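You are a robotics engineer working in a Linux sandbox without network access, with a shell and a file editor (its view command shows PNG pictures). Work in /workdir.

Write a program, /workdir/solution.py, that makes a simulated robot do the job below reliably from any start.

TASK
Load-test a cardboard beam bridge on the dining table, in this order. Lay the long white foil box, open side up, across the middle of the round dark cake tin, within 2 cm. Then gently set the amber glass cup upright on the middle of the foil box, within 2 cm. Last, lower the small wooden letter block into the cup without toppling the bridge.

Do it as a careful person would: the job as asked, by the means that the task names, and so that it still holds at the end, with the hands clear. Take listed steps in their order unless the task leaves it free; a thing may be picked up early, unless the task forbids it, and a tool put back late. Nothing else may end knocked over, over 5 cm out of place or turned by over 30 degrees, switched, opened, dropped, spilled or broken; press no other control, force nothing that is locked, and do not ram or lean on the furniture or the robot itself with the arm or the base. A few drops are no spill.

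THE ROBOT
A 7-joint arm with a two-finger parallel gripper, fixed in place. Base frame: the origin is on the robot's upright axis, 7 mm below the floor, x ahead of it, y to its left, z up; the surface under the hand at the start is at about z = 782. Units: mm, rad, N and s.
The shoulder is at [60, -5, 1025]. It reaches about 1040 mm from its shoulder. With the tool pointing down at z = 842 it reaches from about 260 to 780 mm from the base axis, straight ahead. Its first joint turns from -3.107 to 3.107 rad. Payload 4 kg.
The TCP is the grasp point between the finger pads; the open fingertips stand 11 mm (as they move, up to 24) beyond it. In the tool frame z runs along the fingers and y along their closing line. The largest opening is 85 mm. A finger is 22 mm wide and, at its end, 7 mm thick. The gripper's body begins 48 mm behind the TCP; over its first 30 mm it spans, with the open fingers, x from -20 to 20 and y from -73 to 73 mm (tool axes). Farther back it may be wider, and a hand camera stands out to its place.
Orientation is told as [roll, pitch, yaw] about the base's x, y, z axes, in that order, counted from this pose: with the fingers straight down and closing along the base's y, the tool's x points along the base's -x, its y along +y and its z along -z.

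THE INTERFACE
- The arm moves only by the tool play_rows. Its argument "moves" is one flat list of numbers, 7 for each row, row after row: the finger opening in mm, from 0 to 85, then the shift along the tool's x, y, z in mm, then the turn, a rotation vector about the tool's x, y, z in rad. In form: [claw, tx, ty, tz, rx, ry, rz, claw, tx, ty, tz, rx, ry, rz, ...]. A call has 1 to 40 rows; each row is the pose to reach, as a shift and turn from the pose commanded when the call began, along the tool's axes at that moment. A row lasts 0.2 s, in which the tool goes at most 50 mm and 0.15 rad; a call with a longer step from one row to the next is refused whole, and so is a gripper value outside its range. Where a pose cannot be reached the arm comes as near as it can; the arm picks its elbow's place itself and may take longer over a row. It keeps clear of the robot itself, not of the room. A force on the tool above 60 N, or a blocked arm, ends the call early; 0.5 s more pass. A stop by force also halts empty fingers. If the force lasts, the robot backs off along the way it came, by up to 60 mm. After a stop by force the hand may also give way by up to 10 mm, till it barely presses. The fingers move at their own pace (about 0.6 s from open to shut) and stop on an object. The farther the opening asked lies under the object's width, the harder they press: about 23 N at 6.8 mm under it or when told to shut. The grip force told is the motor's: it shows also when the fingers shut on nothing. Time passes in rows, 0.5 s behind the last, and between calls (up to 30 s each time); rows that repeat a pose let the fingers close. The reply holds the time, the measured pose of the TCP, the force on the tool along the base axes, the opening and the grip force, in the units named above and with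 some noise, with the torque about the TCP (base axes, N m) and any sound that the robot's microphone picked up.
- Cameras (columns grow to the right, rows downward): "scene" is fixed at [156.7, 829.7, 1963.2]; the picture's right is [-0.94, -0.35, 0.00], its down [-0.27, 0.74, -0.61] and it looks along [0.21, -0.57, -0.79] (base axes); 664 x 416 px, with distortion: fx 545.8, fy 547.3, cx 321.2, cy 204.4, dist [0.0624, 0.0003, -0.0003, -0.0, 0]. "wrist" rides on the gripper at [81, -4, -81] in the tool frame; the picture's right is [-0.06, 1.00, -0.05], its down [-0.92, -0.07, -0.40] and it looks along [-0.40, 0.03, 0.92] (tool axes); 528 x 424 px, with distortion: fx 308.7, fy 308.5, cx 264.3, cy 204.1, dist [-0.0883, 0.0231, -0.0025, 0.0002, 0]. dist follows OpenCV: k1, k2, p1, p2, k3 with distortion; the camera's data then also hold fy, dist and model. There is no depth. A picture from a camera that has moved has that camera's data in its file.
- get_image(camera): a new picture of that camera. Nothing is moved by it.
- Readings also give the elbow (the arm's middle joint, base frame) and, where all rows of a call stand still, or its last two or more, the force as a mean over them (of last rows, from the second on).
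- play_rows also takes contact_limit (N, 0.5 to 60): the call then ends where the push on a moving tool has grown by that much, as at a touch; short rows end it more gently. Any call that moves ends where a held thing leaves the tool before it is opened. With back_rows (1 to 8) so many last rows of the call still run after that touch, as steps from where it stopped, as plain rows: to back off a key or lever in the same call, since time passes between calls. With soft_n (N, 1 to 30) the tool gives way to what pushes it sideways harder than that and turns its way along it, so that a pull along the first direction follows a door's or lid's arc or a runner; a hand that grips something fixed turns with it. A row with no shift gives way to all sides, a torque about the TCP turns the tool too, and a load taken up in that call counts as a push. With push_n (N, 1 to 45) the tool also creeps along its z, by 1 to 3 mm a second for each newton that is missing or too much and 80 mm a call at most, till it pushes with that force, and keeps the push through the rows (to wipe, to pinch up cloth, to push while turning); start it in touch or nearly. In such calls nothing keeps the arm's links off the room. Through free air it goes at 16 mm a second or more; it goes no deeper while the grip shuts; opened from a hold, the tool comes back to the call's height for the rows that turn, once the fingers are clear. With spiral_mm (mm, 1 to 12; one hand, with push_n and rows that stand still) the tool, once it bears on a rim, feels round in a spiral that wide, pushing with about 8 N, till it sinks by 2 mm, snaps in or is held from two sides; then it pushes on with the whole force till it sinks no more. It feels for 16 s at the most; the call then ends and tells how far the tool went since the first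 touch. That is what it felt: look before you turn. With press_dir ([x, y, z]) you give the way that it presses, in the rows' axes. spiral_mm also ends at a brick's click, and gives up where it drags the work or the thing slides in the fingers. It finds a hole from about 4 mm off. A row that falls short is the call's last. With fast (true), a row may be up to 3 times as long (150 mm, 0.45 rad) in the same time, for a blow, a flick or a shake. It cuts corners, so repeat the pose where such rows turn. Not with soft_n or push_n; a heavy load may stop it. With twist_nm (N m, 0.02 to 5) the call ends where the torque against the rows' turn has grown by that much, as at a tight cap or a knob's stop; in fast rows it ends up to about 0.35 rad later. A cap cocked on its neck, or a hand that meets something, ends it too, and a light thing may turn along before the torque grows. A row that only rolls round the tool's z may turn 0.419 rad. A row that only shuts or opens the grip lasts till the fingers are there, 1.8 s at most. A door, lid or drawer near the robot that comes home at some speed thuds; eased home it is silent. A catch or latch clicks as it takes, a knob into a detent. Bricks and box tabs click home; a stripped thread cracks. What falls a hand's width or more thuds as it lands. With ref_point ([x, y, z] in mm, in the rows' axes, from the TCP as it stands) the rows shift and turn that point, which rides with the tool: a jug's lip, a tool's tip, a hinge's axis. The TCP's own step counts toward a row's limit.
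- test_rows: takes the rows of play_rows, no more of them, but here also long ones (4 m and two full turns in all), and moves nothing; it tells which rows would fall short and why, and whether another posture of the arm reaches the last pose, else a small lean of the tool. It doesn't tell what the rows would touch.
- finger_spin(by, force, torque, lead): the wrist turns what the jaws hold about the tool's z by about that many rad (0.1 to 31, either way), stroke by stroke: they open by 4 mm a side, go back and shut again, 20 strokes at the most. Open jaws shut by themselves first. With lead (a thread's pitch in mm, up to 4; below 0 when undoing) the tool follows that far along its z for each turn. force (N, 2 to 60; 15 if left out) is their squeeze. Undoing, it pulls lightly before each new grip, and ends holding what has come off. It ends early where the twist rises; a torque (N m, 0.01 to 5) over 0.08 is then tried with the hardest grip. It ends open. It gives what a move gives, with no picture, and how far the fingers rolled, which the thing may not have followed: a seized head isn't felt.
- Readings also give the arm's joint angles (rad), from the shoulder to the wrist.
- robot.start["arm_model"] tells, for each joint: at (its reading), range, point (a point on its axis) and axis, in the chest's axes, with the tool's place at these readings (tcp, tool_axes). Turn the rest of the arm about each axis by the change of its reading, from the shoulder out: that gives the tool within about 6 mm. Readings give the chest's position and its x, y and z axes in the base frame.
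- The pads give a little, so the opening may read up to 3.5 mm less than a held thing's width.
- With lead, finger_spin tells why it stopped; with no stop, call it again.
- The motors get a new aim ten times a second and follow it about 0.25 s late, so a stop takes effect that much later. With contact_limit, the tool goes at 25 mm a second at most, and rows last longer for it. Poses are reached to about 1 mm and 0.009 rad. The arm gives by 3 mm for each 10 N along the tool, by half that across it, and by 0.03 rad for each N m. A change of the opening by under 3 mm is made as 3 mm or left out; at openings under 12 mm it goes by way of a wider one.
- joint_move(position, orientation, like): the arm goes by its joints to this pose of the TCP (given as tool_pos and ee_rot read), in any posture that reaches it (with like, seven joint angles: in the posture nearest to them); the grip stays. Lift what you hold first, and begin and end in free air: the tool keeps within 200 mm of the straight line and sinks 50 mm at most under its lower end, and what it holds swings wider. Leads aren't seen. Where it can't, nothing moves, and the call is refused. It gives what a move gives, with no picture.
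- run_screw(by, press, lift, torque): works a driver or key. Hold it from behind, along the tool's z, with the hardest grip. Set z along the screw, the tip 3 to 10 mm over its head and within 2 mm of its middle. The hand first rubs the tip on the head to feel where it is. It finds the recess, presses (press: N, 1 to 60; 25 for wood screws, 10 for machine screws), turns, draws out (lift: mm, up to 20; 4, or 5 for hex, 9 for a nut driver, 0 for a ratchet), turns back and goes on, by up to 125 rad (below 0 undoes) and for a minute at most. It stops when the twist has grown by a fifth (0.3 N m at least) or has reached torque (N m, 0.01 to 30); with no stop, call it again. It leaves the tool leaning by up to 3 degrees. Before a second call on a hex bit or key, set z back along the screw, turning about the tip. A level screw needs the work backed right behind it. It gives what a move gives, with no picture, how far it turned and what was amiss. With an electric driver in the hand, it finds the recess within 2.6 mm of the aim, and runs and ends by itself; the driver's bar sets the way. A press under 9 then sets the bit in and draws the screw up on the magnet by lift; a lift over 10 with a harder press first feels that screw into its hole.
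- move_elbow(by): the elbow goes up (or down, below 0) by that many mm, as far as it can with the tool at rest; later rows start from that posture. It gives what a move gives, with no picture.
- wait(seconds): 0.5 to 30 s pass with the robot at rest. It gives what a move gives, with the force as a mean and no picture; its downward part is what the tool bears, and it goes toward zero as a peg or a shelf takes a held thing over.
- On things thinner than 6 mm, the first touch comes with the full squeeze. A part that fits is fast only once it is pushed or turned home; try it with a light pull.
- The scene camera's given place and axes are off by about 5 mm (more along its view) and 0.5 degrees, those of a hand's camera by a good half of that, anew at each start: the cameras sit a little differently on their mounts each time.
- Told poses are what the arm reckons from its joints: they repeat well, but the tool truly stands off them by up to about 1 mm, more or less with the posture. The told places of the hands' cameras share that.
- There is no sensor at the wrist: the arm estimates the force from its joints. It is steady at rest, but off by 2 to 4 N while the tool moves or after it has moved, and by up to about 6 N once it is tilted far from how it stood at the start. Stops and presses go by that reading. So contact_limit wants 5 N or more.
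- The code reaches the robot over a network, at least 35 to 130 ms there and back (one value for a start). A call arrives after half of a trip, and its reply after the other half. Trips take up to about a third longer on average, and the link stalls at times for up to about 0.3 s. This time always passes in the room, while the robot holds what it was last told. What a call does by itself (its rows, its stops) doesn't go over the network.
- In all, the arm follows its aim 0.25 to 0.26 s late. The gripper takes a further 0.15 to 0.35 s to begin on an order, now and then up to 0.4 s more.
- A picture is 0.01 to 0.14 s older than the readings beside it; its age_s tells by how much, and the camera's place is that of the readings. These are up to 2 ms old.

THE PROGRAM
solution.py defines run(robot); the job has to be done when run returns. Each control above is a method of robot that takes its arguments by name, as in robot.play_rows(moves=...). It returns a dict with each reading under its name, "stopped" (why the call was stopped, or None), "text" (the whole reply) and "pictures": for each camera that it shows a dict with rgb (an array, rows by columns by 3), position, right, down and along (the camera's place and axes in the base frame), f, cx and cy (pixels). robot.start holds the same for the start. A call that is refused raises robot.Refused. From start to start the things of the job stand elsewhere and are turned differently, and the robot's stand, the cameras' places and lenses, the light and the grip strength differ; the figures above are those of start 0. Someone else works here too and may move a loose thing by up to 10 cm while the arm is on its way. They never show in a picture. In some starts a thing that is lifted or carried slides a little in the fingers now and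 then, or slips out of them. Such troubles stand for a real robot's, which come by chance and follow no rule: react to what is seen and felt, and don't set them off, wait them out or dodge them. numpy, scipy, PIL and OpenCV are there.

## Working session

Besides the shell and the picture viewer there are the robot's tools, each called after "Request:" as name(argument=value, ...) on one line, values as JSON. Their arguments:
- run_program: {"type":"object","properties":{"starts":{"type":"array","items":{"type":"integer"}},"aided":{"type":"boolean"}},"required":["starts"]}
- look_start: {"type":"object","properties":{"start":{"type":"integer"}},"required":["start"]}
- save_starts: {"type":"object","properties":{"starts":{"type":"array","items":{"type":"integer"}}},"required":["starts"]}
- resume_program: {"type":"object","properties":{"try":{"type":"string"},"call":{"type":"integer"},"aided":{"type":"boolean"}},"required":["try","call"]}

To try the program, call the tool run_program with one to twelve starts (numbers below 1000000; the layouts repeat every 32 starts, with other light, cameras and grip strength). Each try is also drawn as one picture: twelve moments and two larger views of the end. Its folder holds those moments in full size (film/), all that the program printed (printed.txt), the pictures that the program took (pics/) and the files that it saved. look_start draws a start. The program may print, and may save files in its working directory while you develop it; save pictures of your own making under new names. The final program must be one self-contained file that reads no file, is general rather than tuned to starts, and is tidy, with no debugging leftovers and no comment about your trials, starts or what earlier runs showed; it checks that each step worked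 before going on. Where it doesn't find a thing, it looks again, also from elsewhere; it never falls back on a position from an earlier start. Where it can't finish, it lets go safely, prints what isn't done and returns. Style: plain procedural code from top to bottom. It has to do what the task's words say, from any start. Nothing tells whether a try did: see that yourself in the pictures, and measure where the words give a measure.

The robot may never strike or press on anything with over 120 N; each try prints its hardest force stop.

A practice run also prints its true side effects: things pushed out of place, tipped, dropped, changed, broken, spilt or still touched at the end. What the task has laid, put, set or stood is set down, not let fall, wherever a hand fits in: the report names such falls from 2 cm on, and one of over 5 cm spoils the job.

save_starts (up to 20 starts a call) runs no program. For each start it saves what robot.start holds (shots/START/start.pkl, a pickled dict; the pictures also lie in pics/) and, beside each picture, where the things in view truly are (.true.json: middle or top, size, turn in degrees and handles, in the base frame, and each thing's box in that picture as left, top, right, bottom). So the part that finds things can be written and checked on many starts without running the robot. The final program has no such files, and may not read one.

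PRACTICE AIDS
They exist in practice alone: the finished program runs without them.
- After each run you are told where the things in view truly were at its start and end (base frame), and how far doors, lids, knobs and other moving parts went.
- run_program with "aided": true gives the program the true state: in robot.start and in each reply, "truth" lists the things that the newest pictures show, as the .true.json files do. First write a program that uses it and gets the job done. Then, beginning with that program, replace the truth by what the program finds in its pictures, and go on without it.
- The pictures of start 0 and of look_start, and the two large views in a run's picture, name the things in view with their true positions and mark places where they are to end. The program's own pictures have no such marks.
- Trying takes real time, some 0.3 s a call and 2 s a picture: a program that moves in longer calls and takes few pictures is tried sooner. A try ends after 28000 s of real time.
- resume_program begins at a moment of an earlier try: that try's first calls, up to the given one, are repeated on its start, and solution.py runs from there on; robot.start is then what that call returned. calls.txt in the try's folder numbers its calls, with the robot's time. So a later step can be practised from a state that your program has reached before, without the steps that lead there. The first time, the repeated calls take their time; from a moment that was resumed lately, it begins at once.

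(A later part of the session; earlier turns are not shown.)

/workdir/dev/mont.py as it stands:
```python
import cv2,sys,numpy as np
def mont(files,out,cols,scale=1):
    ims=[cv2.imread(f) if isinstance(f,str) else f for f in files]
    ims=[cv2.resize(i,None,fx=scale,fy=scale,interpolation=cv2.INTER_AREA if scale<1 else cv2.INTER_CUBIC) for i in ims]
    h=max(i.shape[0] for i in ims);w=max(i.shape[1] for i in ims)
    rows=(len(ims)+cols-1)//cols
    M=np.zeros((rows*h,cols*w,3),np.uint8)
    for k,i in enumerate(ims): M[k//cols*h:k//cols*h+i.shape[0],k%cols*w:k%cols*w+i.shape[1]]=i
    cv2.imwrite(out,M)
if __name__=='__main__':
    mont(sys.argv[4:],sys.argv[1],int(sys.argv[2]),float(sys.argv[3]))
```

View /workdir/runs/004_start1/film.png

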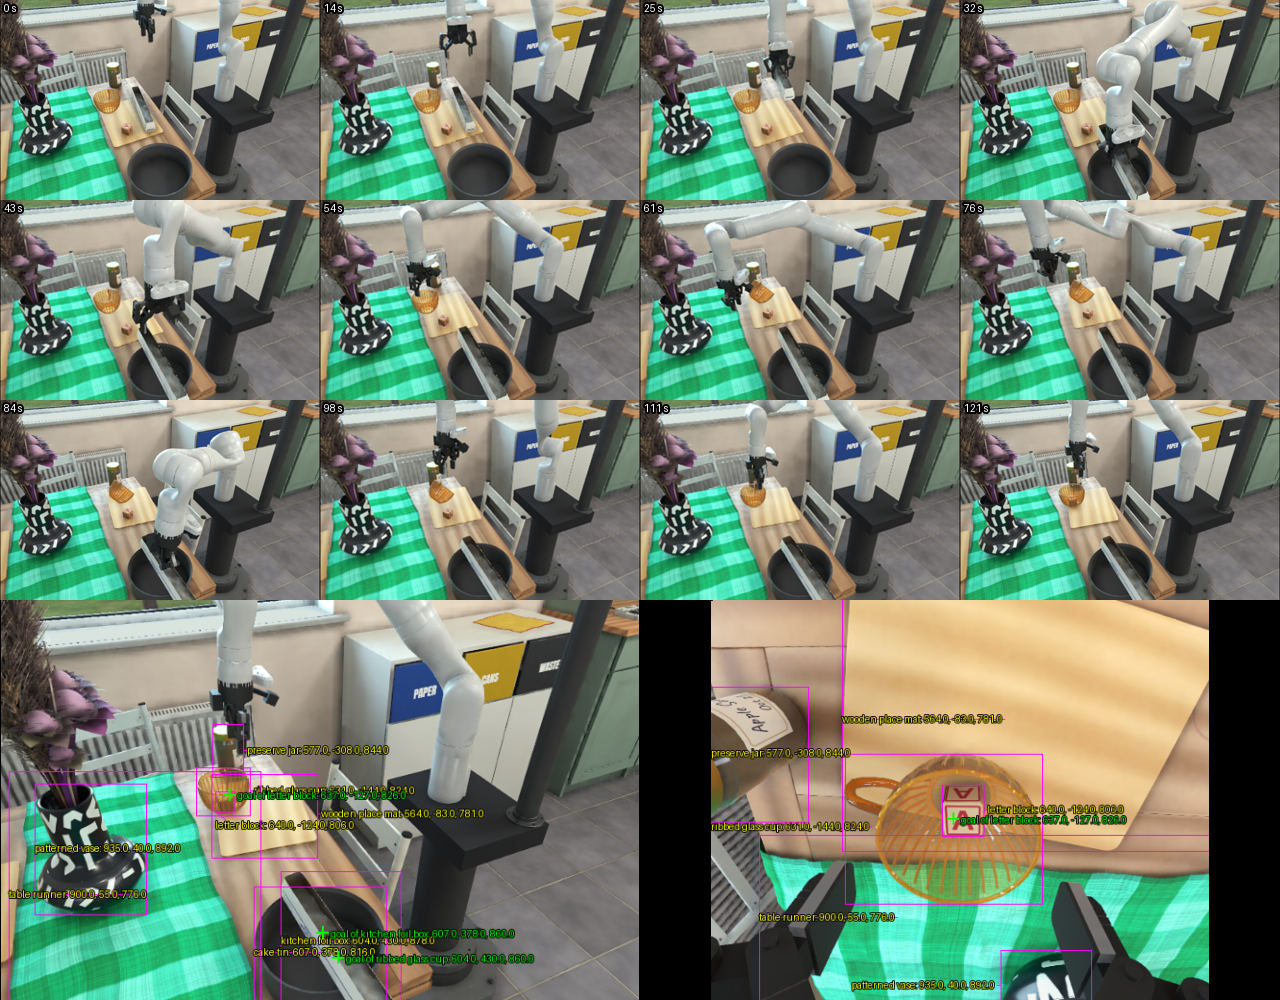

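```bash
cd /workdir; cat > dev/base.py <<'E'
import pickle
import numpy as np
from scipy.spatial.transform import Rotation as Rot
np.set_printoptions(precision=2,suppress=True,linewidth=200)
DOWN=np.diag([-1.,1,-1]); UP=np.array([0,0,1.]); SH=np.array([60,0,1025.])
S={}
LOG=[]
def unit(a): return np.array([np.cos(a),np.sin(a),0])
def near(a,ref,per=2*np.pi): return a+per*round((ref-a)/per)
def rz(a): return Rot.from_euler('z',a).as_matrix()
def frame(a): return Rot.from_rotvec([a[1],a[2],0]).as_matrix()@rz(a[0])@DOWN
def angles(R,ref):
    z=-R[:,2]; ax=np.cross(UP,z); s=np.linalg.norm(ax)
    t=ax*(np.arctan2(s,z[2])/s if s>1e-9 else 1)
    F=Rot.from_rotvec(-t).as_matrix()@R@DOWN
    return np.array([near(np.arctan2(F[1,0],F[0,0]),ref),t[0],t[1]])
def att(yaw,lean=0,toward=0): return np.array([yaw,-lean*np.sin(toward),lean*np.cos(toward)])
def azi(p): return np.arctan2(p[1],p[0]-60)
def reach(p,a): return np.linalg.norm(p-309.5*frame(a)[:,2]-SH)
def meas(r): return np.array(r['tool_pos']),Rot.from_euler('xyz',r['ee_rot']).as_matrix()@DOWN
def show(tag,r):
    print(tag,r['time_s'],r['tool_pos'],r['ee_rot'],'F',r['ft_force'],'M',r['moment'],'g',r['finger_gap'],r['gripper_force'],'J',r['joint angles'],r['stopped'])
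def init(robot):
    r=robot.start
    S['p'],R=meas(r)
    S['a']=angles(R,azi(S['p'])+r['joint angles'][6]-np.pi)
    S['grip']=85. if r['gripper_force']<1 else 0.
    S['T']={}
    upd(r)
def upd(r):
    for x in r.get('truth') or []: S['T'][x['name']]=x
def move(robot,p=None,a=None,grip=None,step=40.,hold=0,tag='',**kw):
    p0,a0=S['p'].copy(),S['a'].copy()
    p=p0 if p is None else np.array(p,float)
    a1=a0 if a is None else np.array(a,float)
    if grip is not None: S['grip']=grip
    n=int(max(1,np.ceil(np.linalg.norm(p-p0)/step),np.ceil(np.linalg.norm(a1-a0)/0.14)))
    poses=[(p0+(p-p0)*k/n,a0+(a1-a0)*k/n) for k in range(1,n+1)]
    poses+=poses[-1:]*hold
    for i in range(0,len(poses),40):
        rows=[]; R=frame(S['a'])
        for q,a in poses[i:i+40]:
            rows+=[S['grip'],*(R.T@(q-S['p'])),*Rot.from_matrix(R.T@frame(a)).as_rotvec()]
        r=robot.play_rows(moves=[float(x) for x in rows],**kw)
        S['p'],S['a']=q,a
        pm,Rm=meas(r)
        if r['stopped'] or np.linalg.norm(pm-q)>4:
            print('   !!',[l for l in r['text'].split('\n')[12:]], 'wanted',q)
            S['p'],S['a']=pm,angles(Rm,azi(pm)+r['joint angles'][6]-np.pi)
            break
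    show(tag+' reach %.0f'%reach(p,a1),r)
    S['r']=r
    return r
def pic(robot,tag,cam='wrist'):
    r=robot.get_image(camera=cam)
    upd(r)
    LOG.append((tag,r))
    return r
def save():
    pickle.dump(LOG,open('log.pkl','wb'))
def view_pose(robot,target,dist,yaw):
    r=robot.start; p0,R0=meas(r); w=r['pictures']['wrist']
    cam=R0.T@(w['position']-p0); ray=R0.T@(w['along']-0.1*w['down']); ray/=np.linalg.norm(ray)
    for lean in np.arange(0,0.8,0.03):
        a=att(yaw,lean,azi(target)+np.pi); R=frame(a)
        p=target-R@(cam+dist*ray)
        if reach(p,a)<715: break
    return p,a
N=('kitchen foil box','cake tin','ribbed glass cup','letter block')
def rep(tag,*I):
    for i in I:
        t=S['T'][N[i]]; print('     ',tag,N[i],t['centre'],t.get('yaw'),t.get('tilt'),t.get('foot_top_z'))
def run(robot):
    LOG.append(('start',robot.start))
    try: job(robot)
    finally: save()
E
cat dev/base.py > solution.py; cat >> solution.py <<'E'
def job(robot):
    init(robot)
    T=S['T']; d=np.radians
    radial=robot.start['joint angles'][6]<0
    z=T[N[0]]['foot_top_z'][0]
    move(robot,[S['p'][0],S['p'][1],1180])
    y0=d(-270) if radial else d(-90)
    move(robot,[500,0,1180],att(y0),tag='over'); pic(robot,'over')
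    move(robot,[480,300,1180],att(y0),tag='over'); pic(robot,'over')
    for k in range(4):
        b=np.array(T[N[0]]['centre']); y=near(d(T[N[0]]['yaw']),d(-240 if radial else -120),np.pi)
        move(robot,*view_pose(robot,b,360,y),grip=85,tag='box'); pic(robot,'boxhi')
        move(robot,[b[0],b[1],z+110],att(y),tag='box'); pic(robot,'boxlo')
        if np.linalg.norm(T[N[0]]['centre']-b)>4: rep('MOVED',0); continue
        move(robot,[b[0],b[1],z+32],step=5,contact_limit=8,tag='boxdown'); pic(robot,'boxat')
        if np.linalg.norm(T[N[0]]['centre']-b)<4: break
        rep('MOVED',0); move(robot,S['p']+100*UP)
    move(robot,grip=44,hold=3,tag='boxgrip')
    move(robot,[b[0],b[1],z+150],step=20,tag='boxup'); pic(robot,'boxheld'); rep('held',0)
    t=np.array(T[N[1]]['centre']); zt=T[N[1]]['foot_top_z'][1]
    y=azi(t)-(np.pi if radial else np.pi/2)
    move(robot,[t[0],t[1],z+150],att(y),step=25,tag='overtin'); pic(robot,'boxovertin'); rep('held',0,1)
    t=np.array(T[N[1]]['centre'])
    move(robot,[t[0],t[1],zt+32+12],step=20,tag='overtin')
    move(robot,[t[0],t[1],zt+32-8],step=1,contact_limit=5,tag='boxset')
    move(robot,grip=70,hold=3,tag='open')
    move(robot,[t[0],t[1],zt+100],step=20,tag='up')
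    t[2]=zt+48
    move(robot,*view_pose(robot,t,320,y),grip=85,tag='up'); pic(robot,'bridgehi'); rep('free',0,1)
    for k in range(4):
        c0=np.array(T[N[2]]['centre']); h=d(T[N[2]]['yaw']); c=c0-20*unit(h); c[2]=T[N[2]]['foot_top_z'][1]
        al=h+np.pi if radial else h-np.pi/2
        y=near(al-np.pi/2,d(-360)) if radial else near(al+np.pi/2,d(-90))
        move(robot,*view_pose(robot,c,250,y),grip=85,tag='cup'); pic(robot,'cuphi')
        g=c+57.5*unit(al)
        a=att(y,0.1,al)
        move(robot,g-45*frame(a)[:,2],a,grip=36,hold=1,tag='cup'); pic(robot,'cuplo')
        if np.linalg.norm(T[N[2]]['centre']-c0)>4: rep('MOVED',2); continue
        move(robot,g,step=5,contact_limit=8,tag='cupdown'); pic(robot,'cupat'); rep('at',2)
        if np.linalg.norm(T[N[2]]['centre']-c0)<4: break
        rep('MOVED',2); move(robot,S['p']+100*UP)
    move(robot,grip=0,hold=3,tag='cupgrip'); pic(robot,'cupgrip'); rep('grip',2)
    move(robot,g+30*UP,step=6,hold=2,tag='cupup'); pic(robot,'cupheld'); rep('held',2)
    move(robot,g+150*UP,step=20,hold=2,tag='cupup')
    b=np.array(T[N[0]]['centre']); b[2]=T[N[0]]['foot_top_z'][1]; h2=near(d(T[N[0]]['yaw']),azi(b)-(0 if radial else np.pi/2),np.pi)
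    dh=near(h2-h,0)
    g2=b-8*unit(h2)+57.5*unit(al+dh)+82*UP
    move(robot,g2+30*UP,att(y+dh,0.1,al+dh),step=20,tag='cupover'); pic(robot,'cupover'); rep('over',0,2)
    move(robot,g2+12*UP,step=10,hold=2,tag='cupover'); pic(robot,'cupover2','scene')
    move(robot,g2-8*UP,step=0.7,contact_limit=5,tag='cupset'); pic(robot,'cupset'); rep('set',0,2)
    move(robot,grip=30,hold=3,tag='open'); pic(robot,'cupopen'); rep('open',0,2)
    move(robot,S['p']-50*frame(S['a'])[:,2],step=10,tag='up')
    move(robot,*view_pose(robot,b+80*UP,220,S['a'][0]),grip=85,tag='up'); pic(robot,'cupon'); rep('on',0,2)
    for k in range(4):
        q=np.array(T[N[3]]['centre']); y=near(d(T[N[3]]['yaw']),y0+azi(q),np.pi/2)
        move(robot,*view_pose(robot,q,350,y),grip=60,tag='blk'); pic(robot,'blkhi')
        move(robot,[q[0],q[1],z+90],att(y),tag='blk'); pic(robot,'blklo')
        if np.linalg.norm(T[N[3]]['centre']-q)>4: rep('MOVED',3); continue
        move(robot,[q[0],q[1],z+38],step=5,contact_limit=8,tag='blkdown'); pic(robot,'blkat')
        if np.linalg.norm(T[N[3]]['centre']-q)<4: break
        rep('MOVED',3); move(robot,S['p']+100*UP)
    move(robot,grip=28,hold=3,tag='blkgrip')
    move(robot,[q[0],q[1],z+265],step=25,tag='blkup'); pic(robot,'blkheld'); rep('held',3)
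    c0=np.array(T[N[2]]['centre']); h=d(T[N[2]]['yaw']); c=c0-20*unit(h); c[2]=T[N[2]]['foot_top_z'][0]
    y=azi(c)+y0
    move(robot,c+145*UP,att(y,0.12,azi(c)+np.pi),step=25,tag='blkover'); pic(robot,'blkover'); rep('over',2,3)
    move(robot,c+90*UP,att(y),step=10,tag='blkover')
    move(robot,c+60*UP,step=5,contact_limit=5,tag='blkset')
    move(robot,c+35*UP,step=1,contact_limit=5,tag='blkset'); pic(robot,'blkset'); pic(robot,'blkset','scene'); rep('set',0,2,3)
    move(robot,grip=43,hold=3,tag='open'); pic(robot,'blkopen'); rep('open',0,2,3)
    move(robot,c+90*UP,step=10,tag='up')
    move(robot,c+145*UP,att(y,0.12,azi(c)+np.pi),step=15,tag='up')
    move(robot,*view_pose(robot,c+80*UP,220,y),grip=85,tag='up'); pic(robot,'end'); rep('end',0,1,2,3)
E
cp solution.py dev/aided1.py
```

```text
(no output)
```

Request:
run_program(starts=[1,2,0,3], aided=true)

```text
start 1: the program ran to its end; ended at 104 s after 66 calls; force stops 0; side effects: none; picture: runs/005_start1/film.png
truly, at the start (base frame, mm): kitchen foil box middle [525.0, -13.0, 807.0], turned -97.0 degrees; cake tin middle [607.0, 377.0, 816.0], turned -179.0 degrees; ribbed glass cup middle [664.0, -105.0, 824.0], turned -107.0 degrees; letter block middle [636.0, 101.0, 801.0], turned 38.0 degrees; preserve jar middle [577.0, -308.0, 844.0], turned -116.0 degrees; wooden place mat middle [603.0, 15.0, 781.0], turned -89.0 degrees
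truly, at the end (base frame, mm): kitchen foil box middle [607.0, 377.0, 878.0], turned 35.0 degrees; cake tin middle [607.0, 377.0, 816.0], turned -179.0 degrees; ribbed glass cup middle [620.0, 383.0, 943.0], turned 31.0 degrees; letter block middle [603.0, 373.0, 924.0], turned 34.0 degrees
truly, parts that move: left table leaf slides from 0 (shut) to 250 (open) mm: 0 at the start, 0 to 0 on the way, 0 at the end
[0.16, 0.02, 0.05] g 34.8 42.8 J [0.848, 0.901, 0.955, 0.621, -0.757, 1.695, -1.307] None
      over ribbed glass cup [621.0, 384.0, 943.0] 31.0 0 [902.0, 984.0]
      over letter block [606.0, 376.0, 1028.0] 35.0 7 [1008.0, 1047.0]
blkover reach 715 91.3 [603.8, 373.5, 990.9] [-0.005, -0.004, 2.173] F [-0.6, -0.8, 0.1] M [0.07, -0.07, -0.07] g 34.8 42.4 J [0.792, 1.018, 0.911, 0.513, -0.761, 1.77, -1.354] None
blkset reach 704 93.2 [604.2, 373.7, 960.8] [-0.005, -0.004, 2.173] F [1.5, -1.6, 0.9] M [0.33, 0.31, 0.09] g 34.8 42.8 J [0.827, 1.026, 0.908, 0.621, -0.749, 1.682, -1.316] None
   !! ["stopped in row 16: the force on the tool changed by as much as was asked; the commanded pose now lies on the row's line, as far along as the tool got"] wanted [603.86 373.7  937.  ]
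blkset reach 696 97.2 [604.0, 373.7, 949.1] [-0.003, -0.004, 2.173] F [0.1, -0.6, 1.0] M [0.05, 0.05, 0.05] g 34.8 42.6 J [0.838, 1.03, 0.902, 0.661, -0.745, 1.649, -1.302] stopped in row 16: the force on the tool changed by as much as was asked; the commanded pose now lies on the row's line, as far along as the tool got
      set kitchen foil box [608.0, 377.0, 878.0] 35.0 0 [854.0, 902.0]
      set ribbed glass cup [621.0, 384.0, 943.0] 31.0 0 [902.0, 984.0]
      set letter block [604.0, 374.0, 924.0] 35.0 0 [907.0, 942.0]
open reach 699 99.3 [604.1, 373.7, 950.1] [-0.005, -0.004, 2.173] F [0.8, -0.2, 2.3] M [0.06, 0.1, 0.1] g 43.7 0.0 J [0.838, 1.028, 0.902, 0.66, -0.745, 1.649, -1.302] None
      open kitchen foil box [607.0, 377.0, 878.0] 35.0 0 [854.0, 902.0]
      open ribbed glass cup [620.0, 383.0, 943.0] 31.0 0 [902.0, 984.0]
      open letter block [603.0, 373.0, 924.0] 34.0 0 [907.0, 942.0]
up reach 715 101.0 [604.3, 373.6, 992.2] [-0.005, -0.004, 2.173] F [1.2, 0.0, 0.1] M [-0.03, 0.29, -0.05] g 43.7 0.0 J [0.785, 1.016, 0.887, 0.504, -0.742, 1.77, -1.363] None
up reach 705 102.5 [603.6, 375.0, 1047.2] [-0.119, 0.003, 2.174] F [0.0, -0.3, 0.2] M [0.04, 0.02, -0.02] g 43.7 0.0 J [0.836, 0.899, 0.902, 0.599, -0.71, 1.698, -1.335] None
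up reach 713 104.0 [583.8, 379.5, 1104.3] [-0.147, 0.002, 2.171] F [1.3, 1.0, 1.3] M [-0.26, 0.44, 0.07] g 84.8 0.0 J [0.834, 0.841, 0.894, 0.504, -0.696, 1.792, -1.396] None
      end kitchen foil box [607.0, 377.0, 878.0] 35.0 0 [854.0, 902.0]
      end cake tin [607.0, 377.0, 816.0] -179.0 0 [779.0, 854.0]
      end ribbed glass cup [620.0, 383.0, 943.0] 31.0 0 [902.0, 984.0]
      end letter block [603.0, 373.0, 924.0] 34.0 0 [907.0, 942.0]

start 2: the program ran to its end; ended at 91 s after 66 calls; force stops 0; side effects: foil box tipped; amber cup is still touched; foil box was dropped, not set down; kitchen foil box was let fall 11 cm into its place; picture: runs/005_start2/film.png
truly, at the start (base frame, mm): kitchen foil box middle [492.0, 62.0, 797.0], turned -93.0 degrees; cake tin middle [535.0, 429.0, 806.0], turned 19.0 degrees; ribbed glass cup middle [637.0, -23.0, 814.0], turned -105.0 degrees; letter block middle [615.0, 164.0, 791.0], turned 161.0 degrees; gas cylinder middle [499.0, -239.0, 936.0], turned -86.0 degrees; wooden place mat middle [578.0, 86.0, 771.0], turned -87.0 degrees
truly, at the end (base frame, mm): kitchen foil box middle [465.0, 232.0, 797.0], turned -36.0 degrees; cake tin middle [535.0, 429.0, 806.0], turned 19.0 degrees; ribbed glass cup middle [383.0, 168.0, 932.0], turned 0.0 degrees; letter block middle [625.0, 164.0, 791.0], turned 167.0 degrees; wooden place mat middle [578.0, 86.0, 771.0], turned -87.0 degrees; gas cylinder middle [499.0, -239.0, 936.0], turned -86.0 degrees
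truly, parts that move: left table leaf slides from 0 (shut) to 250 (open) mm: 0 at the start, 0 to 0 on the way, 0 at the end
 [0.1, 0.1, 0.2] M [-0.05, -0.01, 0.12] g 28.5 0.0 J [2.625, -0.963, 1.459, 2.211, 1.131, 1.25, 0.372] None
      over ribbed glass cup [389.0, 164.0, 792.0] 1.0 9 [739.0, 845.0]
      over letter block [625.0, 164.0, 791.0] 167.0 0 [773.0, 808.0]
blkover reach 368 75.6 [368.3, 163.3, 828.9] [-0.002, 0.005, -1.08] F [0.7, -0.8, -0.2] M [0.16, 0.07, 0.25] g 28.5 0.1 J [2.726, -1.086, 1.625, 2.159, 1.178, 1.264, 0.391] None
blkset reach 359 77.5 [368.3, 163.2, 799.0] [-0.002, 0.005, -1.08] F [0.0, 0.5, -1.1] M [-0.19, 0.0, 0.25] g 28.5 0.1 J [2.751, -1.134, 1.695, 2.187, 1.265, 1.223, 0.347] None
   !! ["stopped in row 9: the force on the tool changed by as much as was asked; the commanded pose now lies on the row's line, as far along as the tool got"] wanted [369.   163.65 774.  ]
blkset reach 355 79.9 [368.2, 163.9, 793.0] [-0.002, 0.005, -1.08] F [1.1, 0.5, -0.5] M [-0.13, 0.11, 0.09] g 28.5 0.1 J [2.756, -1.145, 1.709, 2.19, 1.283, 1.216, 0.337] stopped in row 9: the force on the tool changed by as much as was asked; the commanded pose now lies on the row's line, as far along as the tool got
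      set kitchen foil box [465.0, 232.0, 797.0] -36.0 87 [766.0, 828.0]
      set ribbed glass cup [389.0, 164.0, 792.0] 1.0 8 [740.0, 843.0]
      set letter block [625.0, 164.0, 791.0] 167.0 0 [773.0, 808.0]
open reach 358 86.3 [368.3, 163.8, 793.1] [-0.002, 0.005, -1.08] F [0.9, 0.1, -0.3] M [-0.12, 0.15, 0.1] g 30.4 0.0 J [2.756, -1.145, 1.709, 2.19, 1.283, 1.216, 0.337] None
      open kitchen foil box [465.0, 232.0, 797.0] -36.0 87 [766.0, 828.0]
      open ribbed glass cup [389.0, 164.0, 791.0] 0.0 8 [740.0, 843.0]
      open letter block [625.0, 164.0, 791.0] 167.0 0 [773.0, 808.0]
up reach 368 87.9 [369.3, 163.3, 828.7] [-0.002, 0.005, -1.082] F [0.3, 0.1, -1.8] M [-0.14, -0.13, -0.23] g 30.4 0.0 J [2.726, -1.084, 1.628, 2.159, 1.178, 1.258, 0.393] None
up reach 354 89.3 [368.9, 163.0, 883.5] [0.119, 0.0, -1.08] F [-1.7, 1.5, -2.9] M [-0.16, -0.18, -0.07] g 30.4 0.1 J [2.63, -0.96, 1.468, 2.204, 1.126, 1.25, 0.38] None
up reach 410 90.9 [362.2, 167.2, 933.5] [0.0, 0.002, -1.084] F [-0.6, -0.1, -3.3] M [0.12, -0.06, 0.09] g 30.4 0.1 J [2.658, -0.923, 1.407, 2.023, 0.92, 1.424, 0.513] None
      end kitchen foil box [465.0, 232.0, 797.0] -36.0 87 [766.0, 828.0]
      end cake tin [535.0, 429.0, 806.0] 19.0 0 [768.0, 843.0]
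      end ribbed glass cup [383.0, 168.0, 932.0] 0.0 8 [881.0, 983.0]
      end letter block [625.0, 164.0, 791.0] 167.0 0 [773.0, 808.0]

start 0: the program ran to its end; ended at 97 s after 66 calls; force stops 0; side effects: none; picture: runs/005_start0/film.png
truly, at the start (base frame, mm): kitchen foil box middle [477.0, -51.0, 811.0], turned -106.0 degrees; cake tin middle [548.0, 326.0, 819.0], turned 20.0 degrees; ribbed glass cup middle [605.0, -151.0, 828.0], turned -110.0 degrees; letter block middle [602.0, 49.0, 805.0], turned 159.0 degrees; preserve jar middle [453.0, -362.0, 842.0], turned -161.0 degrees; wooden place mat middle [546.0, -40.0, 785.0], turned -92.0 degrees
truly, at the end (base frame, mm): kitchen foil box middle [548.0, 326.0, 881.0], turned 33.0 degrees; cake tin middle [548.0, 326.0, 819.0], turned 20.0 degrees; ribbed glass cup middle [557.0, 337.0, 946.0], turned 46.0 degrees; letter block middle [543.0, 322.0, 927.0], turned -146.0 degrees
truly, parts that move: right table leaf slides from 0 (shut) to 250 (open) mm: 0 at the start, 0 to 0 on the way, 0 at the end; left table leaf slides from 0 (shut) to 250 (open) mm: 0 at the start, 0 to 0 on the way, 0 at the end
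, -0.34, 0.07] g 34.8 22.5 J [0.705, 0.578, 0.243, 1.065, -0.15, 1.393, -1.473] None
      over ribbed glass cup [557.0, 337.0, 946.0] 46.0 0 [905.0, 987.0]
      over letter block [546.0, 324.0, 1024.0] -146.0 7 [1004.0, 1044.0]
blkover reach 645 85.1 [542.8, 322.4, 994.8] [0.002, -0.005, 2.161] F [-1.7, 0.4, -0.6] M [0.03, -0.31, 0.28] g 34.8 22.4 J [0.693, 0.696, 0.236, 1.019, -0.157, 1.442, -1.47] None
blkset reach 632 86.9 [542.7, 322.6, 964.7] [0.002, -0.005, 2.161] F [-1.0, 0.1, 0.3] M [-0.14, -0.15, 0.11] g 34.8 22.3 J [0.695, 0.712, 0.232, 1.089, -0.159, 1.36, -1.464] None
   !! ["stopped in row 15: the force on the tool changed by as much as was asked; the commanded pose now lies on the row's line, as far along as the tool got"] wanted [543.11 322.61 940.  ]
blkset reach 623 90.5 [543.3, 322.6, 953.9] [0.002, -0.004, 2.161] F [-0.5, -0.5, 2.9] M [0.1, -0.11, 0.2] g 34.8 22.1 J [0.71, 0.721, 0.262, 1.112, -0.182, 1.332, -1.449] stopped in row 15: the force on the tool changed by as much as was asked; the commanded pose now lies on the row's line, as far along as the tool got
      set kitchen foil box [548.0, 326.0, 881.0] 33.0 0 [857.0, 905.0]
      set ribbed glass cup [557.0, 337.0, 946.0] 46.0 0 [905.0, 987.0]
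      set letter block [544.0, 322.0, 928.0] -146.0 0 [910.0, 945.0]
open reach 629 92.4 [543.2, 322.6, 953.9] [0.002, -0.004, 2.161] F [-0.2, -0.4, 0.4] M [0.14, -0.03, 0.21] g 43.2 0.1 J [0.71, 0.721, 0.262, 1.112, -0.182, 1.332, -1.449] None
      open kitchen foil box [548.0, 326.0, 881.0] 33.0 0 [857.0, 905.0]
      open ribbed glass cup [557.0, 337.0, 946.0] 46.0 0 [905.0, 987.0]
      open letter block [543.0, 322.0, 927.0] -146.0 0 [910.0, 945.0]
up reach 645 94.8 [542.5, 323.6, 993.8] [0.002, -0.004, 2.161] F [-1.4, -0.4, -2.4] M [0.12, -0.32, -0.08] g 43.2 0.1 J [0.709, 0.7, 0.265, 1.023, -0.175, 1.442, -1.461] None
up reach 637 96.1 [542.2, 323.3, 1048.8] [-0.117, 0.0, 2.161] F [-0.4, -0.3, -1.4] M [0.25, 0.08, 0.0] g 42.8 0.0 J [0.724, 0.583, 0.272, 1.063, -0.162, 1.398, -1.466] None
up reach 709 97.2 [539.1, 338.4, 1112.3] [-0.005, 0.003, 2.156] F [-0.4, 0.4, -2.4] M [0.01, -0.29, 0.16] g 85.2 0.0 J [0.674, 0.733, 0.202, 0.567, -0.136, 1.843, -1.546] None
      end kitchen foil box [548.0, 326.0, 881.0] 33.0 0 [857.0, 905.0]
      end cake tin [548.0, 326.0, 819.0] 20.0 0 [782.0, 857.0]
      end ribbed glass cup [557.0, 337.0, 946.0] 46.0 0 [905.0, 987.0]
      end letter block [543.0, 322.0, 927.0] -146.0 0 [910.0, 945.0]

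start 3: the program ran to its end; ended at 100 s after 74 calls; force stops 0; side effects: foil box was dropped, not set down; kitchen foil box was let fall 9 cm into its place; picture: runs/005_start3/film.png
truly, at the start (base frame, mm): kitchen foil box middle [532.0, 22.0, 802.0], turned -86.0 degrees; cake tin middle [576.0, 398.0, 810.0], turned 62.0 degrees; ribbed glass cup middle [677.0, -84.0, 819.0], turned -107.0 degrees; letter block middle [644.0, 125.0, 796.0], turned 37.0 degrees; wooden place mat middle [611.0, 34.0, 776.0], turned -89.0 degrees; tumbler middle [523.0, -281.0, 823.0], turned 20.0 degrees
truly, at the end (base frame, mm): kitchen foil box middle [519.0, 20.0, 802.0], turned -86.0 degrees; cake tin middle [576.0, 398.0, 810.0], turned 62.0 degrees; ribbed glass cup middle [511.0, 9.0, 867.0], turned -87.0 degrees; letter block middle [511.0, 29.0, 849.0], turned 4.0 degrees; wooden place mat middle [595.0, 32.0, 776.0], turned -88.0 degrees; tumbler middle [523.0, -281.0, 823.0], turned 20.0 degrees
truly, parts that move: left table leaf slides from 0 (shut) to 250 (open) mm: 0 at the start, 0 to 0 on the way, 0 at the end
, -1.499] F [2.8, -0.3, -0.3] M [0.12, 0.34, 0.01] g 34.8 25.8 J [-0.49, 0.438, -0.789, 1.707, 0.387, 1.023, 1.223] None
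      over ribbed glass cup [511.0, 9.0, 867.0] -87.0 0 [826.0, 908.0]
      over letter block [513.0, 30.0, 950.0] 4.0 7 [931.0, 970.0]
blkover reach 493 86.9 [509.6, 28.3, 915.5] [0.002, 0.002, -1.499] F [2.3, -0.9, -0.3] M [0.24, 0.19, -0.01] g 34.8 25.5 J [-0.414, 0.581, -0.728, 1.679, 0.433, 1.047, 1.19] None
blkset reach 482 88.6 [509.8, 28.7, 884.9] [0.002, 0.002, -1.499] F [1.5, -0.1, 0.8] M [0.26, 0.13, -0.04] g 34.8 26.5 J [-0.393, 0.621, -0.696, 1.721, 0.468, 0.97, 1.161] None
   !! ["stopped in row 21: the force on the tool changed by as much as was asked; the commanded pose now lies on the row's line, as far along as the tool got"] wanted [509.95  28.97 861.  ]
blkset reach 474 93.3 [509.9, 28.8, 869.1] [0.002, 0.002, -1.499] F [2.5, -0.4, 1.2] M [0.24, 0.23, 0.0] g 34.8 26.3 J [-0.379, 0.644, -0.679, 1.74, 0.489, 0.93, 1.143] stopped in row 21: the force on the tool changed by as much as was asked; the commanded pose now lies on the row's line, as far along as the tool got
      set kitchen foil box [519.0, 20.0, 802.0] -86.0 0 [778.0, 826.0]
      set ribbed glass cup [511.0, 9.0, 867.0] -87.0 0 [826.0, 908.0]
      set letter block [511.0, 29.0, 849.0] 4.0 0 [831.0, 866.0]
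open reach 476 95.3 [509.8, 28.7, 869.4] [0.002, 0.002, -1.499] F [1.9, -0.5, 1.6] M [0.23, 0.18, 0.03] g 42.4 0.0 J [-0.38, 0.644, -0.679, 1.742, 0.487, 0.93, 1.143] None
      open kitchen foil box [519.0, 20.0, 802.0] -86.0 0 [778.0, 826.0]
      open ribbed glass cup [511.0, 9.0, 867.0] -87.0 0 [826.0, 908.0]
      open letter block [511.0, 29.0, 849.0] 4.0 0 [831.0, 866.0]
up reach 493 96.9 [510.2, 28.9, 915.8] [0.002, 0.002, -1.499] F [1.6, -0.1, -1.2] M [0.22, 0.18, -0.2] g 42.8 0.1 J [-0.407, 0.579, -0.719, 1.676, 0.428, 1.047, 1.192] None
up reach 485 98.4 [510.0, 29.0, 971.5] [0.122, -0.002, -1.505] F [1.8, -0.8, -1.4] M [0.2, 0.12, -0.09] g 42.8 0.0 J [-0.482, 0.433, -0.771, 1.707, 0.375, 1.021, 1.23] None
up reach 550 99.9 [510.5, 14.5, 1030.5] [-0.004, -0.002, -1.508] F [2.0, 0.8, -0.9] M [0.03, 0.25, -0.07] g 85.1 0.1 J [-0.463, 0.463, -0.77, 1.447, 0.325, 1.365, 1.311] None
      end kitchen foil box [519.0, 20.0, 802.0] -86.0 0 [778.0, 826.0]
      end cake tin [576.0, 398.0, 810.0] 62.0 0 [773.0, 848.0]
      end ribbed glass cup [511.0, 9.0, 867.0] -87.0 0 [826.0, 908.0]
      end letter block [511.0, 29.0, 849.0] 4.0 0 [831.0, 866.0]
```

```bash
cd /workdir; for s in 2 3; do echo == $s; sed 's/ J \[[^]]*\]//' runs/005_start$s/printed.txt | cut -c1-260 | sed -n '4,18p'; done; for s in 0 1 3; do echo == $s; sed 's/ J \[[^]]*\]//' runs/005_start$s/printed.txt | cut -c1-200 | grep -E "cup" | sed -n '3,16p'; done
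```

```text
== 2
over reach 694 7.4 [484.8, 225.5, 1179.3] [0.005, 0.002, -1.574] F [-1.7, 0.1, 0.3] M [-0.1, -0.2, 0.17] g 85.2 0.0 None
box reach 554 9.2 [489.8, 125.9, 1040.0] [0.0, 0.002, -1.615] F [-0.5, -0.4, -0.8] M [0.07, 0.0, 0.06] g 85.2 0.0 None
box reach 467 11.0 [490.5, 62.5, 883.2] [-0.002, 0.002, -1.618] F [1.2, 1.4, -0.2] M [-0.19, 0.09, 0.16] g 85.2 0.0 None
boxdown reach 446 15.0 [489.9, 62.8, 804.7] [-0.002, 0.0, -1.618] F [-1.3, -0.4, -0.2] M [-0.09, -0.21, 0.12] g 85.2 0.1 None
boxgrip reach 446 17.1 [490.2, 62.4, 805.6] [-0.002, 0.0, -1.618] F [0.0, -0.9, 0.8] M [-0.08, 0.01, 0.11] g 47.1 15.3 None
boxup reach 483 18.9 [491.1, 61.9, 923.2] [0.0, 0.002, -1.618] F [-1.1, -0.6, -2.4] M [-0.02, -0.01, -0.06] g 47.1 16.2 None
      held kitchen foil box [491.0, 61.0, 915.0] -93.0 0 [891.0, 939.0]
   !! ['chest axes: [[1.0, 0.0, 0.0], [0.0, 1.0, 0.0], [0.0, 0.0, 1.0]]'] wanted [535. 429. 923.]
overtin reach 673 21.8 [516.4, 286.0, 923.2] [0.002, 0.005, -1.136] F [0.2, 0.9, -1.7] M [-0.31, -0.04, 0.01] g 47.1 15.9 None
      held kitchen foil box [517.0, 285.0, 915.0] -66.0 0 [890.0, 940.0]
      held cake tin [535.0, 429.0, 806.0] 19.0 0 [768.0, 843.0]
   !! ['chest axes: [[1.0, 0.0, 0.0], [0.0, 1.0, 0.0], [0.0, 0.0, 1.0]]'] wanted [535. 429. 887.]
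overtin reach 662 22.7 [517.0, 286.7, 923.6] [0.004, 0.005, -1.136] F [1.1, -0.5, -1.5] M [0.04, 0.08, 0.01] g 47.1 16.3 None
   !! ['chest axes: [[1.0, 0.0, 0.0], [0.0, 1.0, 0.0], [0.0, 0.0, 1.0]]'] wanted [521.65 323.42 908.99]
boxset reach 656 24.1 [519.9, 287.8, 922.6] [0.003, 0.005, -1.145] F [1.3, 0.4, -2.3] M [-0.23, 0.11, 0.26] g 47.1 15.8 None
== 3
box reach 582 10.1 [527.2, 50.4, 1060.1] [-0.002, 0.005, -1.499] F [1.7, 0.7, 0.2] M [0.0, 0.14, -0.01] g 85.1 0.0 None
box reach 503 11.7 [532.1, 22.3, 888.3] [-0.002, -0.002, -1.502] F [2.1, -0.1, -0.2] M [0.28, 0.29, 0.01] g 85.1 0.0 None
boxdown reach 482 15.6 [532.0, 22.6, 810.1] [0.0, -0.002, -1.502] F [1.2, -0.9, 0.4] M [0.27, 0.04, -0.05] g 85.1 0.1 None
boxgrip reach 482 17.6 [531.8, 22.7, 810.1] [0.0, -0.002, -1.502] F [1.5, -1.1, 0.2] M [0.34, 0.09, -0.05] g 47.7 13.3 None
   !! ['heard: thud', 'stopped in row 6: the held thing left the tool; the commanded pose is now the measured one'] wanted [532.  22. 928.]
boxup reach 518 19.6 [532.2, 22.8, 928.5] [0.004, -0.002, -1.501] F [1.8, 0.1, -1.3] M [0.21, 0.29, -0.09] g 43.5 0.0 stopped in row 6: the held thing left the tool; the commanded pose is now the measured one
      held kitchen foil box [538.0, 23.0, 802.0] -87.0 0 [778.0, 826.0]
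overtin reach 685 23.4 [576.4, 397.9, 928.1] [-0.007, -0.002, -0.916] F [2.2, 0.0, -0.5] M [0.12, 0.28, -0.1] g 44.1 0.1 None
      held kitchen foil box [538.0, 23.0, 802.0] -87.0 0 [778.0, 826.0]
      held cake tin [576.0, 398.0, 810.0] 62.0 0 [773.0, 848.0]
overtin reach 675 24.4 [575.6, 398.6, 891.7] [-0.005, 0.0, -0.916] F [1.5, 0.0, 0.4] M [0.24, 0.16, -0.02] g 43.5 0.1 None
boxset reach 670 29.0 [575.4, 398.5, 872.5] [-0.005, 0.0, -0.916] F [0.7, 0.5, -0.5] M [0.14, -0.03, -0.06] g 43.5 0.1 None
open reach 670 30.8 [575.4, 398.5, 872.5] [-0.004, 0.0, -0.916] F [0.6, 0.6, -0.4] M [0.11, -0.04, -0.07] g 70.9 0.1 None
up reach 692 32.9 [576.3, 397.7, 947.3] [-0.005, 0.0, -0.916] F [1.4, 1.1, -1.6] M [0.1, 0.27, -0.03] g 70.9 0.0 None
up reach 708 34.5 [543.2, 392.6, 1113.1] [0.122, -0.002, -0.913] F [2.3, -0.5, -0.8] M [0.2, 0.36, -0.03] g 85.1 0.1 None
== 0
cupdown reach 604 46.9 [632.9, -78.2, 870.7] [-0.101, 0.002, -0.349] F [-1.3, 0.8, 0.3] M [0.03, -0.27, 0.25] g 36.8 0.1 None
      at ribbed glass cup [605.0, -151.0, 828.0] -110.0 0 [787.0, 869.0]
cupgrip reach 604 48.8 [632.7, -77.8, 870.3] [-0.099, -0.003, -0.347] F [-0.8, 0.5, -0.7] M [0.36, -0.32, 0.1] g 5.6 22.1 None
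      grip ribbed glass cup [607.0, -152.0, 831.0] -109.0 2 [786.0, 876.0]
cupup reach 612 50.8 [632.9, -77.2, 900.4] [-0.099, -0.003, -0.347] F [-2.0, 0.0, -5.5] M [0.23, -0.47, 0.12] g 5.6 21.8 None
      held ribbed glass cup [607.0, -152.0, 861.0] -109.0 2 [817.0, 906.0]
cupup reach 658 53.0 [632.7, -77.4, 1020.8] [-0.099, -0.003, -0.347] F [-0.8, 0.3, -4.7] M [0.14, -0.23, 0.04] g 4.0 19.8 None
cupover reach 575 58.4 [492.9, 289.5, 1016.5] [-0.099, 0.007, 2.15] F [-2.0, 0.3, -4.5] M [-0.08, -0.32, 0.06] g 3.2 18.5 None
      over ribbed glass cup [556.0, 337.0, 968.0] 46.0 2 [923.0, 1013.0]
cupover reach 566 59.8 [492.9, 289.6, 998.7] [-0.099, 0.007, 2.15] F [-1.5, -0.2, -2.8] M [0.14, -0.23, 0.01] g 3.2 19.4 None
cupset reach 556 62.2 [493.0, 289.8, 996.0] [-0.101, 0.007, 2.15] F [-1.7, 0.0, -1.1] M [0.15, -0.08, 0.2] g 2.8 19.0 stopped in row 9: the force on the tool changed by as much as was asked; the comma
      set ribbed glass cup [557.0, 337.0, 948.0] 46.0 3 [902.0, 994.0]
      open ribbed glass cup [557.0, 337.0, 946.0] 46.0 0 [905.0, 987.0]
      on ribbed glass cup [557.0, 337.0, 946.0] 46.0 0 [905.0, 987.0]
== 1
cupdown reach 653 48.2 [685.1, -31.1, 866.5] [-0.098, 0.002, -0.3] F [-0.2, -0.1, -0.8] M [0.01, 0.03, 0.1] g 36.4 0.1 None
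      at ribbed glass cup [664.0, -105.0, 824.0] -107.0 0 [783.0, 866.0]
cupgrip reach 653 50.4 [685.0, -30.9, 865.5] [-0.089, 0.003, -0.3] F [-0.4, 0.4, -0.2] M [0.29, 0.13, 0.03] g 5.2 70.9 None
      grip ribbed glass cup [660.0, -105.0, 826.0] -110.0 2 [782.0, 870.0]
cupup reach 660 52.8 [685.7, -31.4, 896.9] [-0.103, 0.007, -0.3] F [0.2, -0.1, -5.8] M [0.38, 0.01, -0.04] g 5.2 70.2 None
      held ribbed glass cup [661.0, -106.0, 858.0] -110.0 3 [813.0, 904.0]
cupup reach 702 55.2 [686.8, -30.8, 1016.8] [-0.101, 0.007, -0.3] F [0.5, -1.3, -6.0] M [0.46, 0.02, 0.11] g 5.2 70.4 None
cupover reach 642 59.9 [554.0, 339.4, 1014.3] [-0.098, 0.003, 2.178] F [0.4, 0.4, -4.1] M [-0.21, 0.39, 0.06] g 5.2 70.1 None
      over ribbed glass cup [619.0, 384.0, 976.0] 32.0 2 [931.0, 1020.0]
cupover reach 633 61.5 [553.9, 339.5, 997.3] [-0.096, -0.002, 2.178] F [-0.8, -0.4, -3.6] M [-0.11, 0.32, 0.06] g 5.2 69.4 None
cupset reach 625 67.0 [553.6, 339.8, 984.4] [-0.096, -0.002, 2.178] F [-0.4, -1.4, -2.4] M [-0.02, 0.19, 0.12] g 5.2 69.9 stopped in row 23: the force on the tool changed by as much as was asked; the 
      set ribbed glass cup [619.0, 383.0, 945.0] 30.0 2 [900.0, 990.0]
      open ribbed glass cup [621.0, 384.0, 943.0] 31.0 0 [902.0, 984.0]
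      on ribbed glass cup [621.0, 384.0, 943.0] 31.0 0 [902.0, 984.0]
== 3
cupdown reach 557 42.0 [626.9, -47.8, 859.3] [0.101, -0.002, -1.869] F [2.1, -0.9, 0.1] M [0.22, 0.36, -0.03] g 35.5 0.0 None
      at ribbed glass cup [676.0, -83.0, 819.0] -107.0 0 [778.0, 860.0]
cupgrip reach 557 44.7 [626.5, -47.9, 860.1] [0.098, -0.002, -1.869] F [2.0, -0.7, 0.0] M [0.28, 0.4, -0.07] g 2.9 39.6 None
      grip ribbed glass cup [679.0, -84.0, 823.0] -107.0 2 [779.0, 866.0]
cupup reach 566 46.8 [626.9, -47.7, 890.4] [0.098, -0.002, -1.869] F [2.8, 0.3, -4.0] M [0.27, 0.5, -0.18] g 2.9 39.4 None
      held ribbed glass cup [679.0, -84.0, 853.0] -107.0 2 [809.0, 896.0]
cupup reach 613 49.2 [626.8, -47.2, 1010.7] [0.098, -0.002, -1.869] F [1.5, 0.1, -3.7] M [0.14, 0.32, 0.01] g 2.9 39.1 None
cupover reach 448 51.6 [480.3, 27.5, 939.4] [0.1, -0.002, -1.523] F [2.9, -0.1, -2.4] M [0.27, 0.43, -0.05] g 2.9 39.2 None
      over ribbed glass cup [542.0, 12.0, 897.0] -87.0 3 [852.0, 942.0]
cupover reach 440 53.0 [480.0, 27.4, 920.9] [0.098, 0.0, -1.524] F [1.8, -0.2, -1.2] M [0.07, 0.36, 0.17] g 2.9 39.4 None
cupset reach 431 57.2 [479.9, 28.0, 910.9] [0.098, 0.0, -1.524] F [0.8, -0.7, -1.9] M [0.26, 0.21, 0.13] g 2.9 39.2 stopped in row 18: the force on the tool changed by as much as was asked; the comman
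      set ribbed glass cup [542.0, 12.0, 869.0] -87.0 3 [823.0, 914.0]
      open ribbed glass cup [544.0, 13.0, 867.0] -86.0 0 [826.0, 908.0]
      on ribbed glass cup [544.0, 13.0, 867.0] -86.0 0 [826.0, 908.0]
```

```bash
cd /workdir; grep -E "^(over|box)" runs/005_start2/printed.txt | sed 's/ F .* J / J /' | head -12; grep -E "MOVED" runs/005_*/printed.txt; cat > dev/showlog.py <<'E'
import sys,pickle,numpy as np,cv2
sys.path.insert(0,'/workdir/dev')
from mont import mont
out,cols,sc,tags=sys.argv[1],int(sys.argv[2]),float(sys.argv[3]),sys.argv[4].split(',')
ims=[]
for d in sys.argv[5:]:
    for i,(t,r) in enumerate(pickle.load(open(d+'/log.pkl','rb'))):
        if t in tags or str(i) in tags or tags==['all']:
            for c,p in r['pictures'].items():
                im=np.ascontiguousarray(p['rgb'][...,::-1])
                if c=='scene': im=cv2.resize(im,(528,331),interpolation=cv2.INTER_AREA)
                cv2.putText(im,f'{d[-8:]} {i} {t}',(4,16),0,.55,(0,255,255),2); ims.append(im)
mont(ims,out,cols,sc)
E
python3 dev/showlog.py /tmp/a.png 4 0.95 over,boxhi,boxat,boxovertin,bridgehi,cuphi,cupat,cupheld,cupover,cupon,blkhi,blkat,blkover,blkset runs/005_start1
```

```text
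over reach 640 4.3 [499.9, 0.6, 1180.0] [-0.005, -0.002, -1.573] J [2.506, -0.459, 2.037, 1.063, 0.424, 1.841, 1.264] None
over reach 694 7.4 [484.8, 225.5, 1179.3] [0.005, 0.002, -1.574] J [3.06, -0.742, 1.557, 0.906, 0.869, 2.047, 0.56] None
box reach 554 9.2 [489.8, 125.9, 1040.0] [0.0, 0.002, -1.615] J [2.613, -0.771, 1.593, 1.485, 0.771, 1.614, 0.56] None
box reach 467 11.0 [490.5, 62.5, 883.2] [-0.002, 0.002, -1.618] J [2.477, -0.963, 1.726, 1.819, 0.997, 1.306, 0.496] None
boxdown reach 446 15.0 [489.9, 62.8, 804.7] [-0.002, 0.0, -1.618] J [2.522, -1.077, 1.854, 1.899, 1.155, 1.176, 0.401] None
boxgrip reach 446 17.1 [490.2, 62.4, 805.6] [-0.002, 0.0, -1.618] J [2.522, -1.075, 1.852, 1.897, 1.154, 1.176, 0.403] None
boxup reach 483 18.9 [491.1, 61.9, 923.2] [0.0, 0.002, -1.618] J [2.457, -0.913, 1.663, 1.761, 0.93, 1.381, 0.541] None
overtin reach 673 21.8 [516.4, 286.0, 923.2] [0.002, 0.005, -1.136] J [3.06, -1.155, 1.56, 1.384, 1.162, 1.649, 0.682] None
overtin reach 662 22.7 [517.0, 286.7, 923.6] [0.004, 0.005, -1.136] J [3.06, -1.133, 1.595, 1.382, 1.136, 1.623, 0.698] None
boxset reach 656 24.1 [519.9, 287.8, 922.6] [0.003, 0.005, -1.145] J [3.065, -1.136, 1.599, 1.372, 1.138, 1.623, 0.695] None
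runs/005_start3/printed.txt:      MOVED letter block [648.0, 68.0, 796.0] 37.0 0 [778.0, 813.0]
runs/005_start3/printed.txt:      MOVED letter block [630.0, 54.0, 796.0] 38.0 0 [778.0, 813.0]
```

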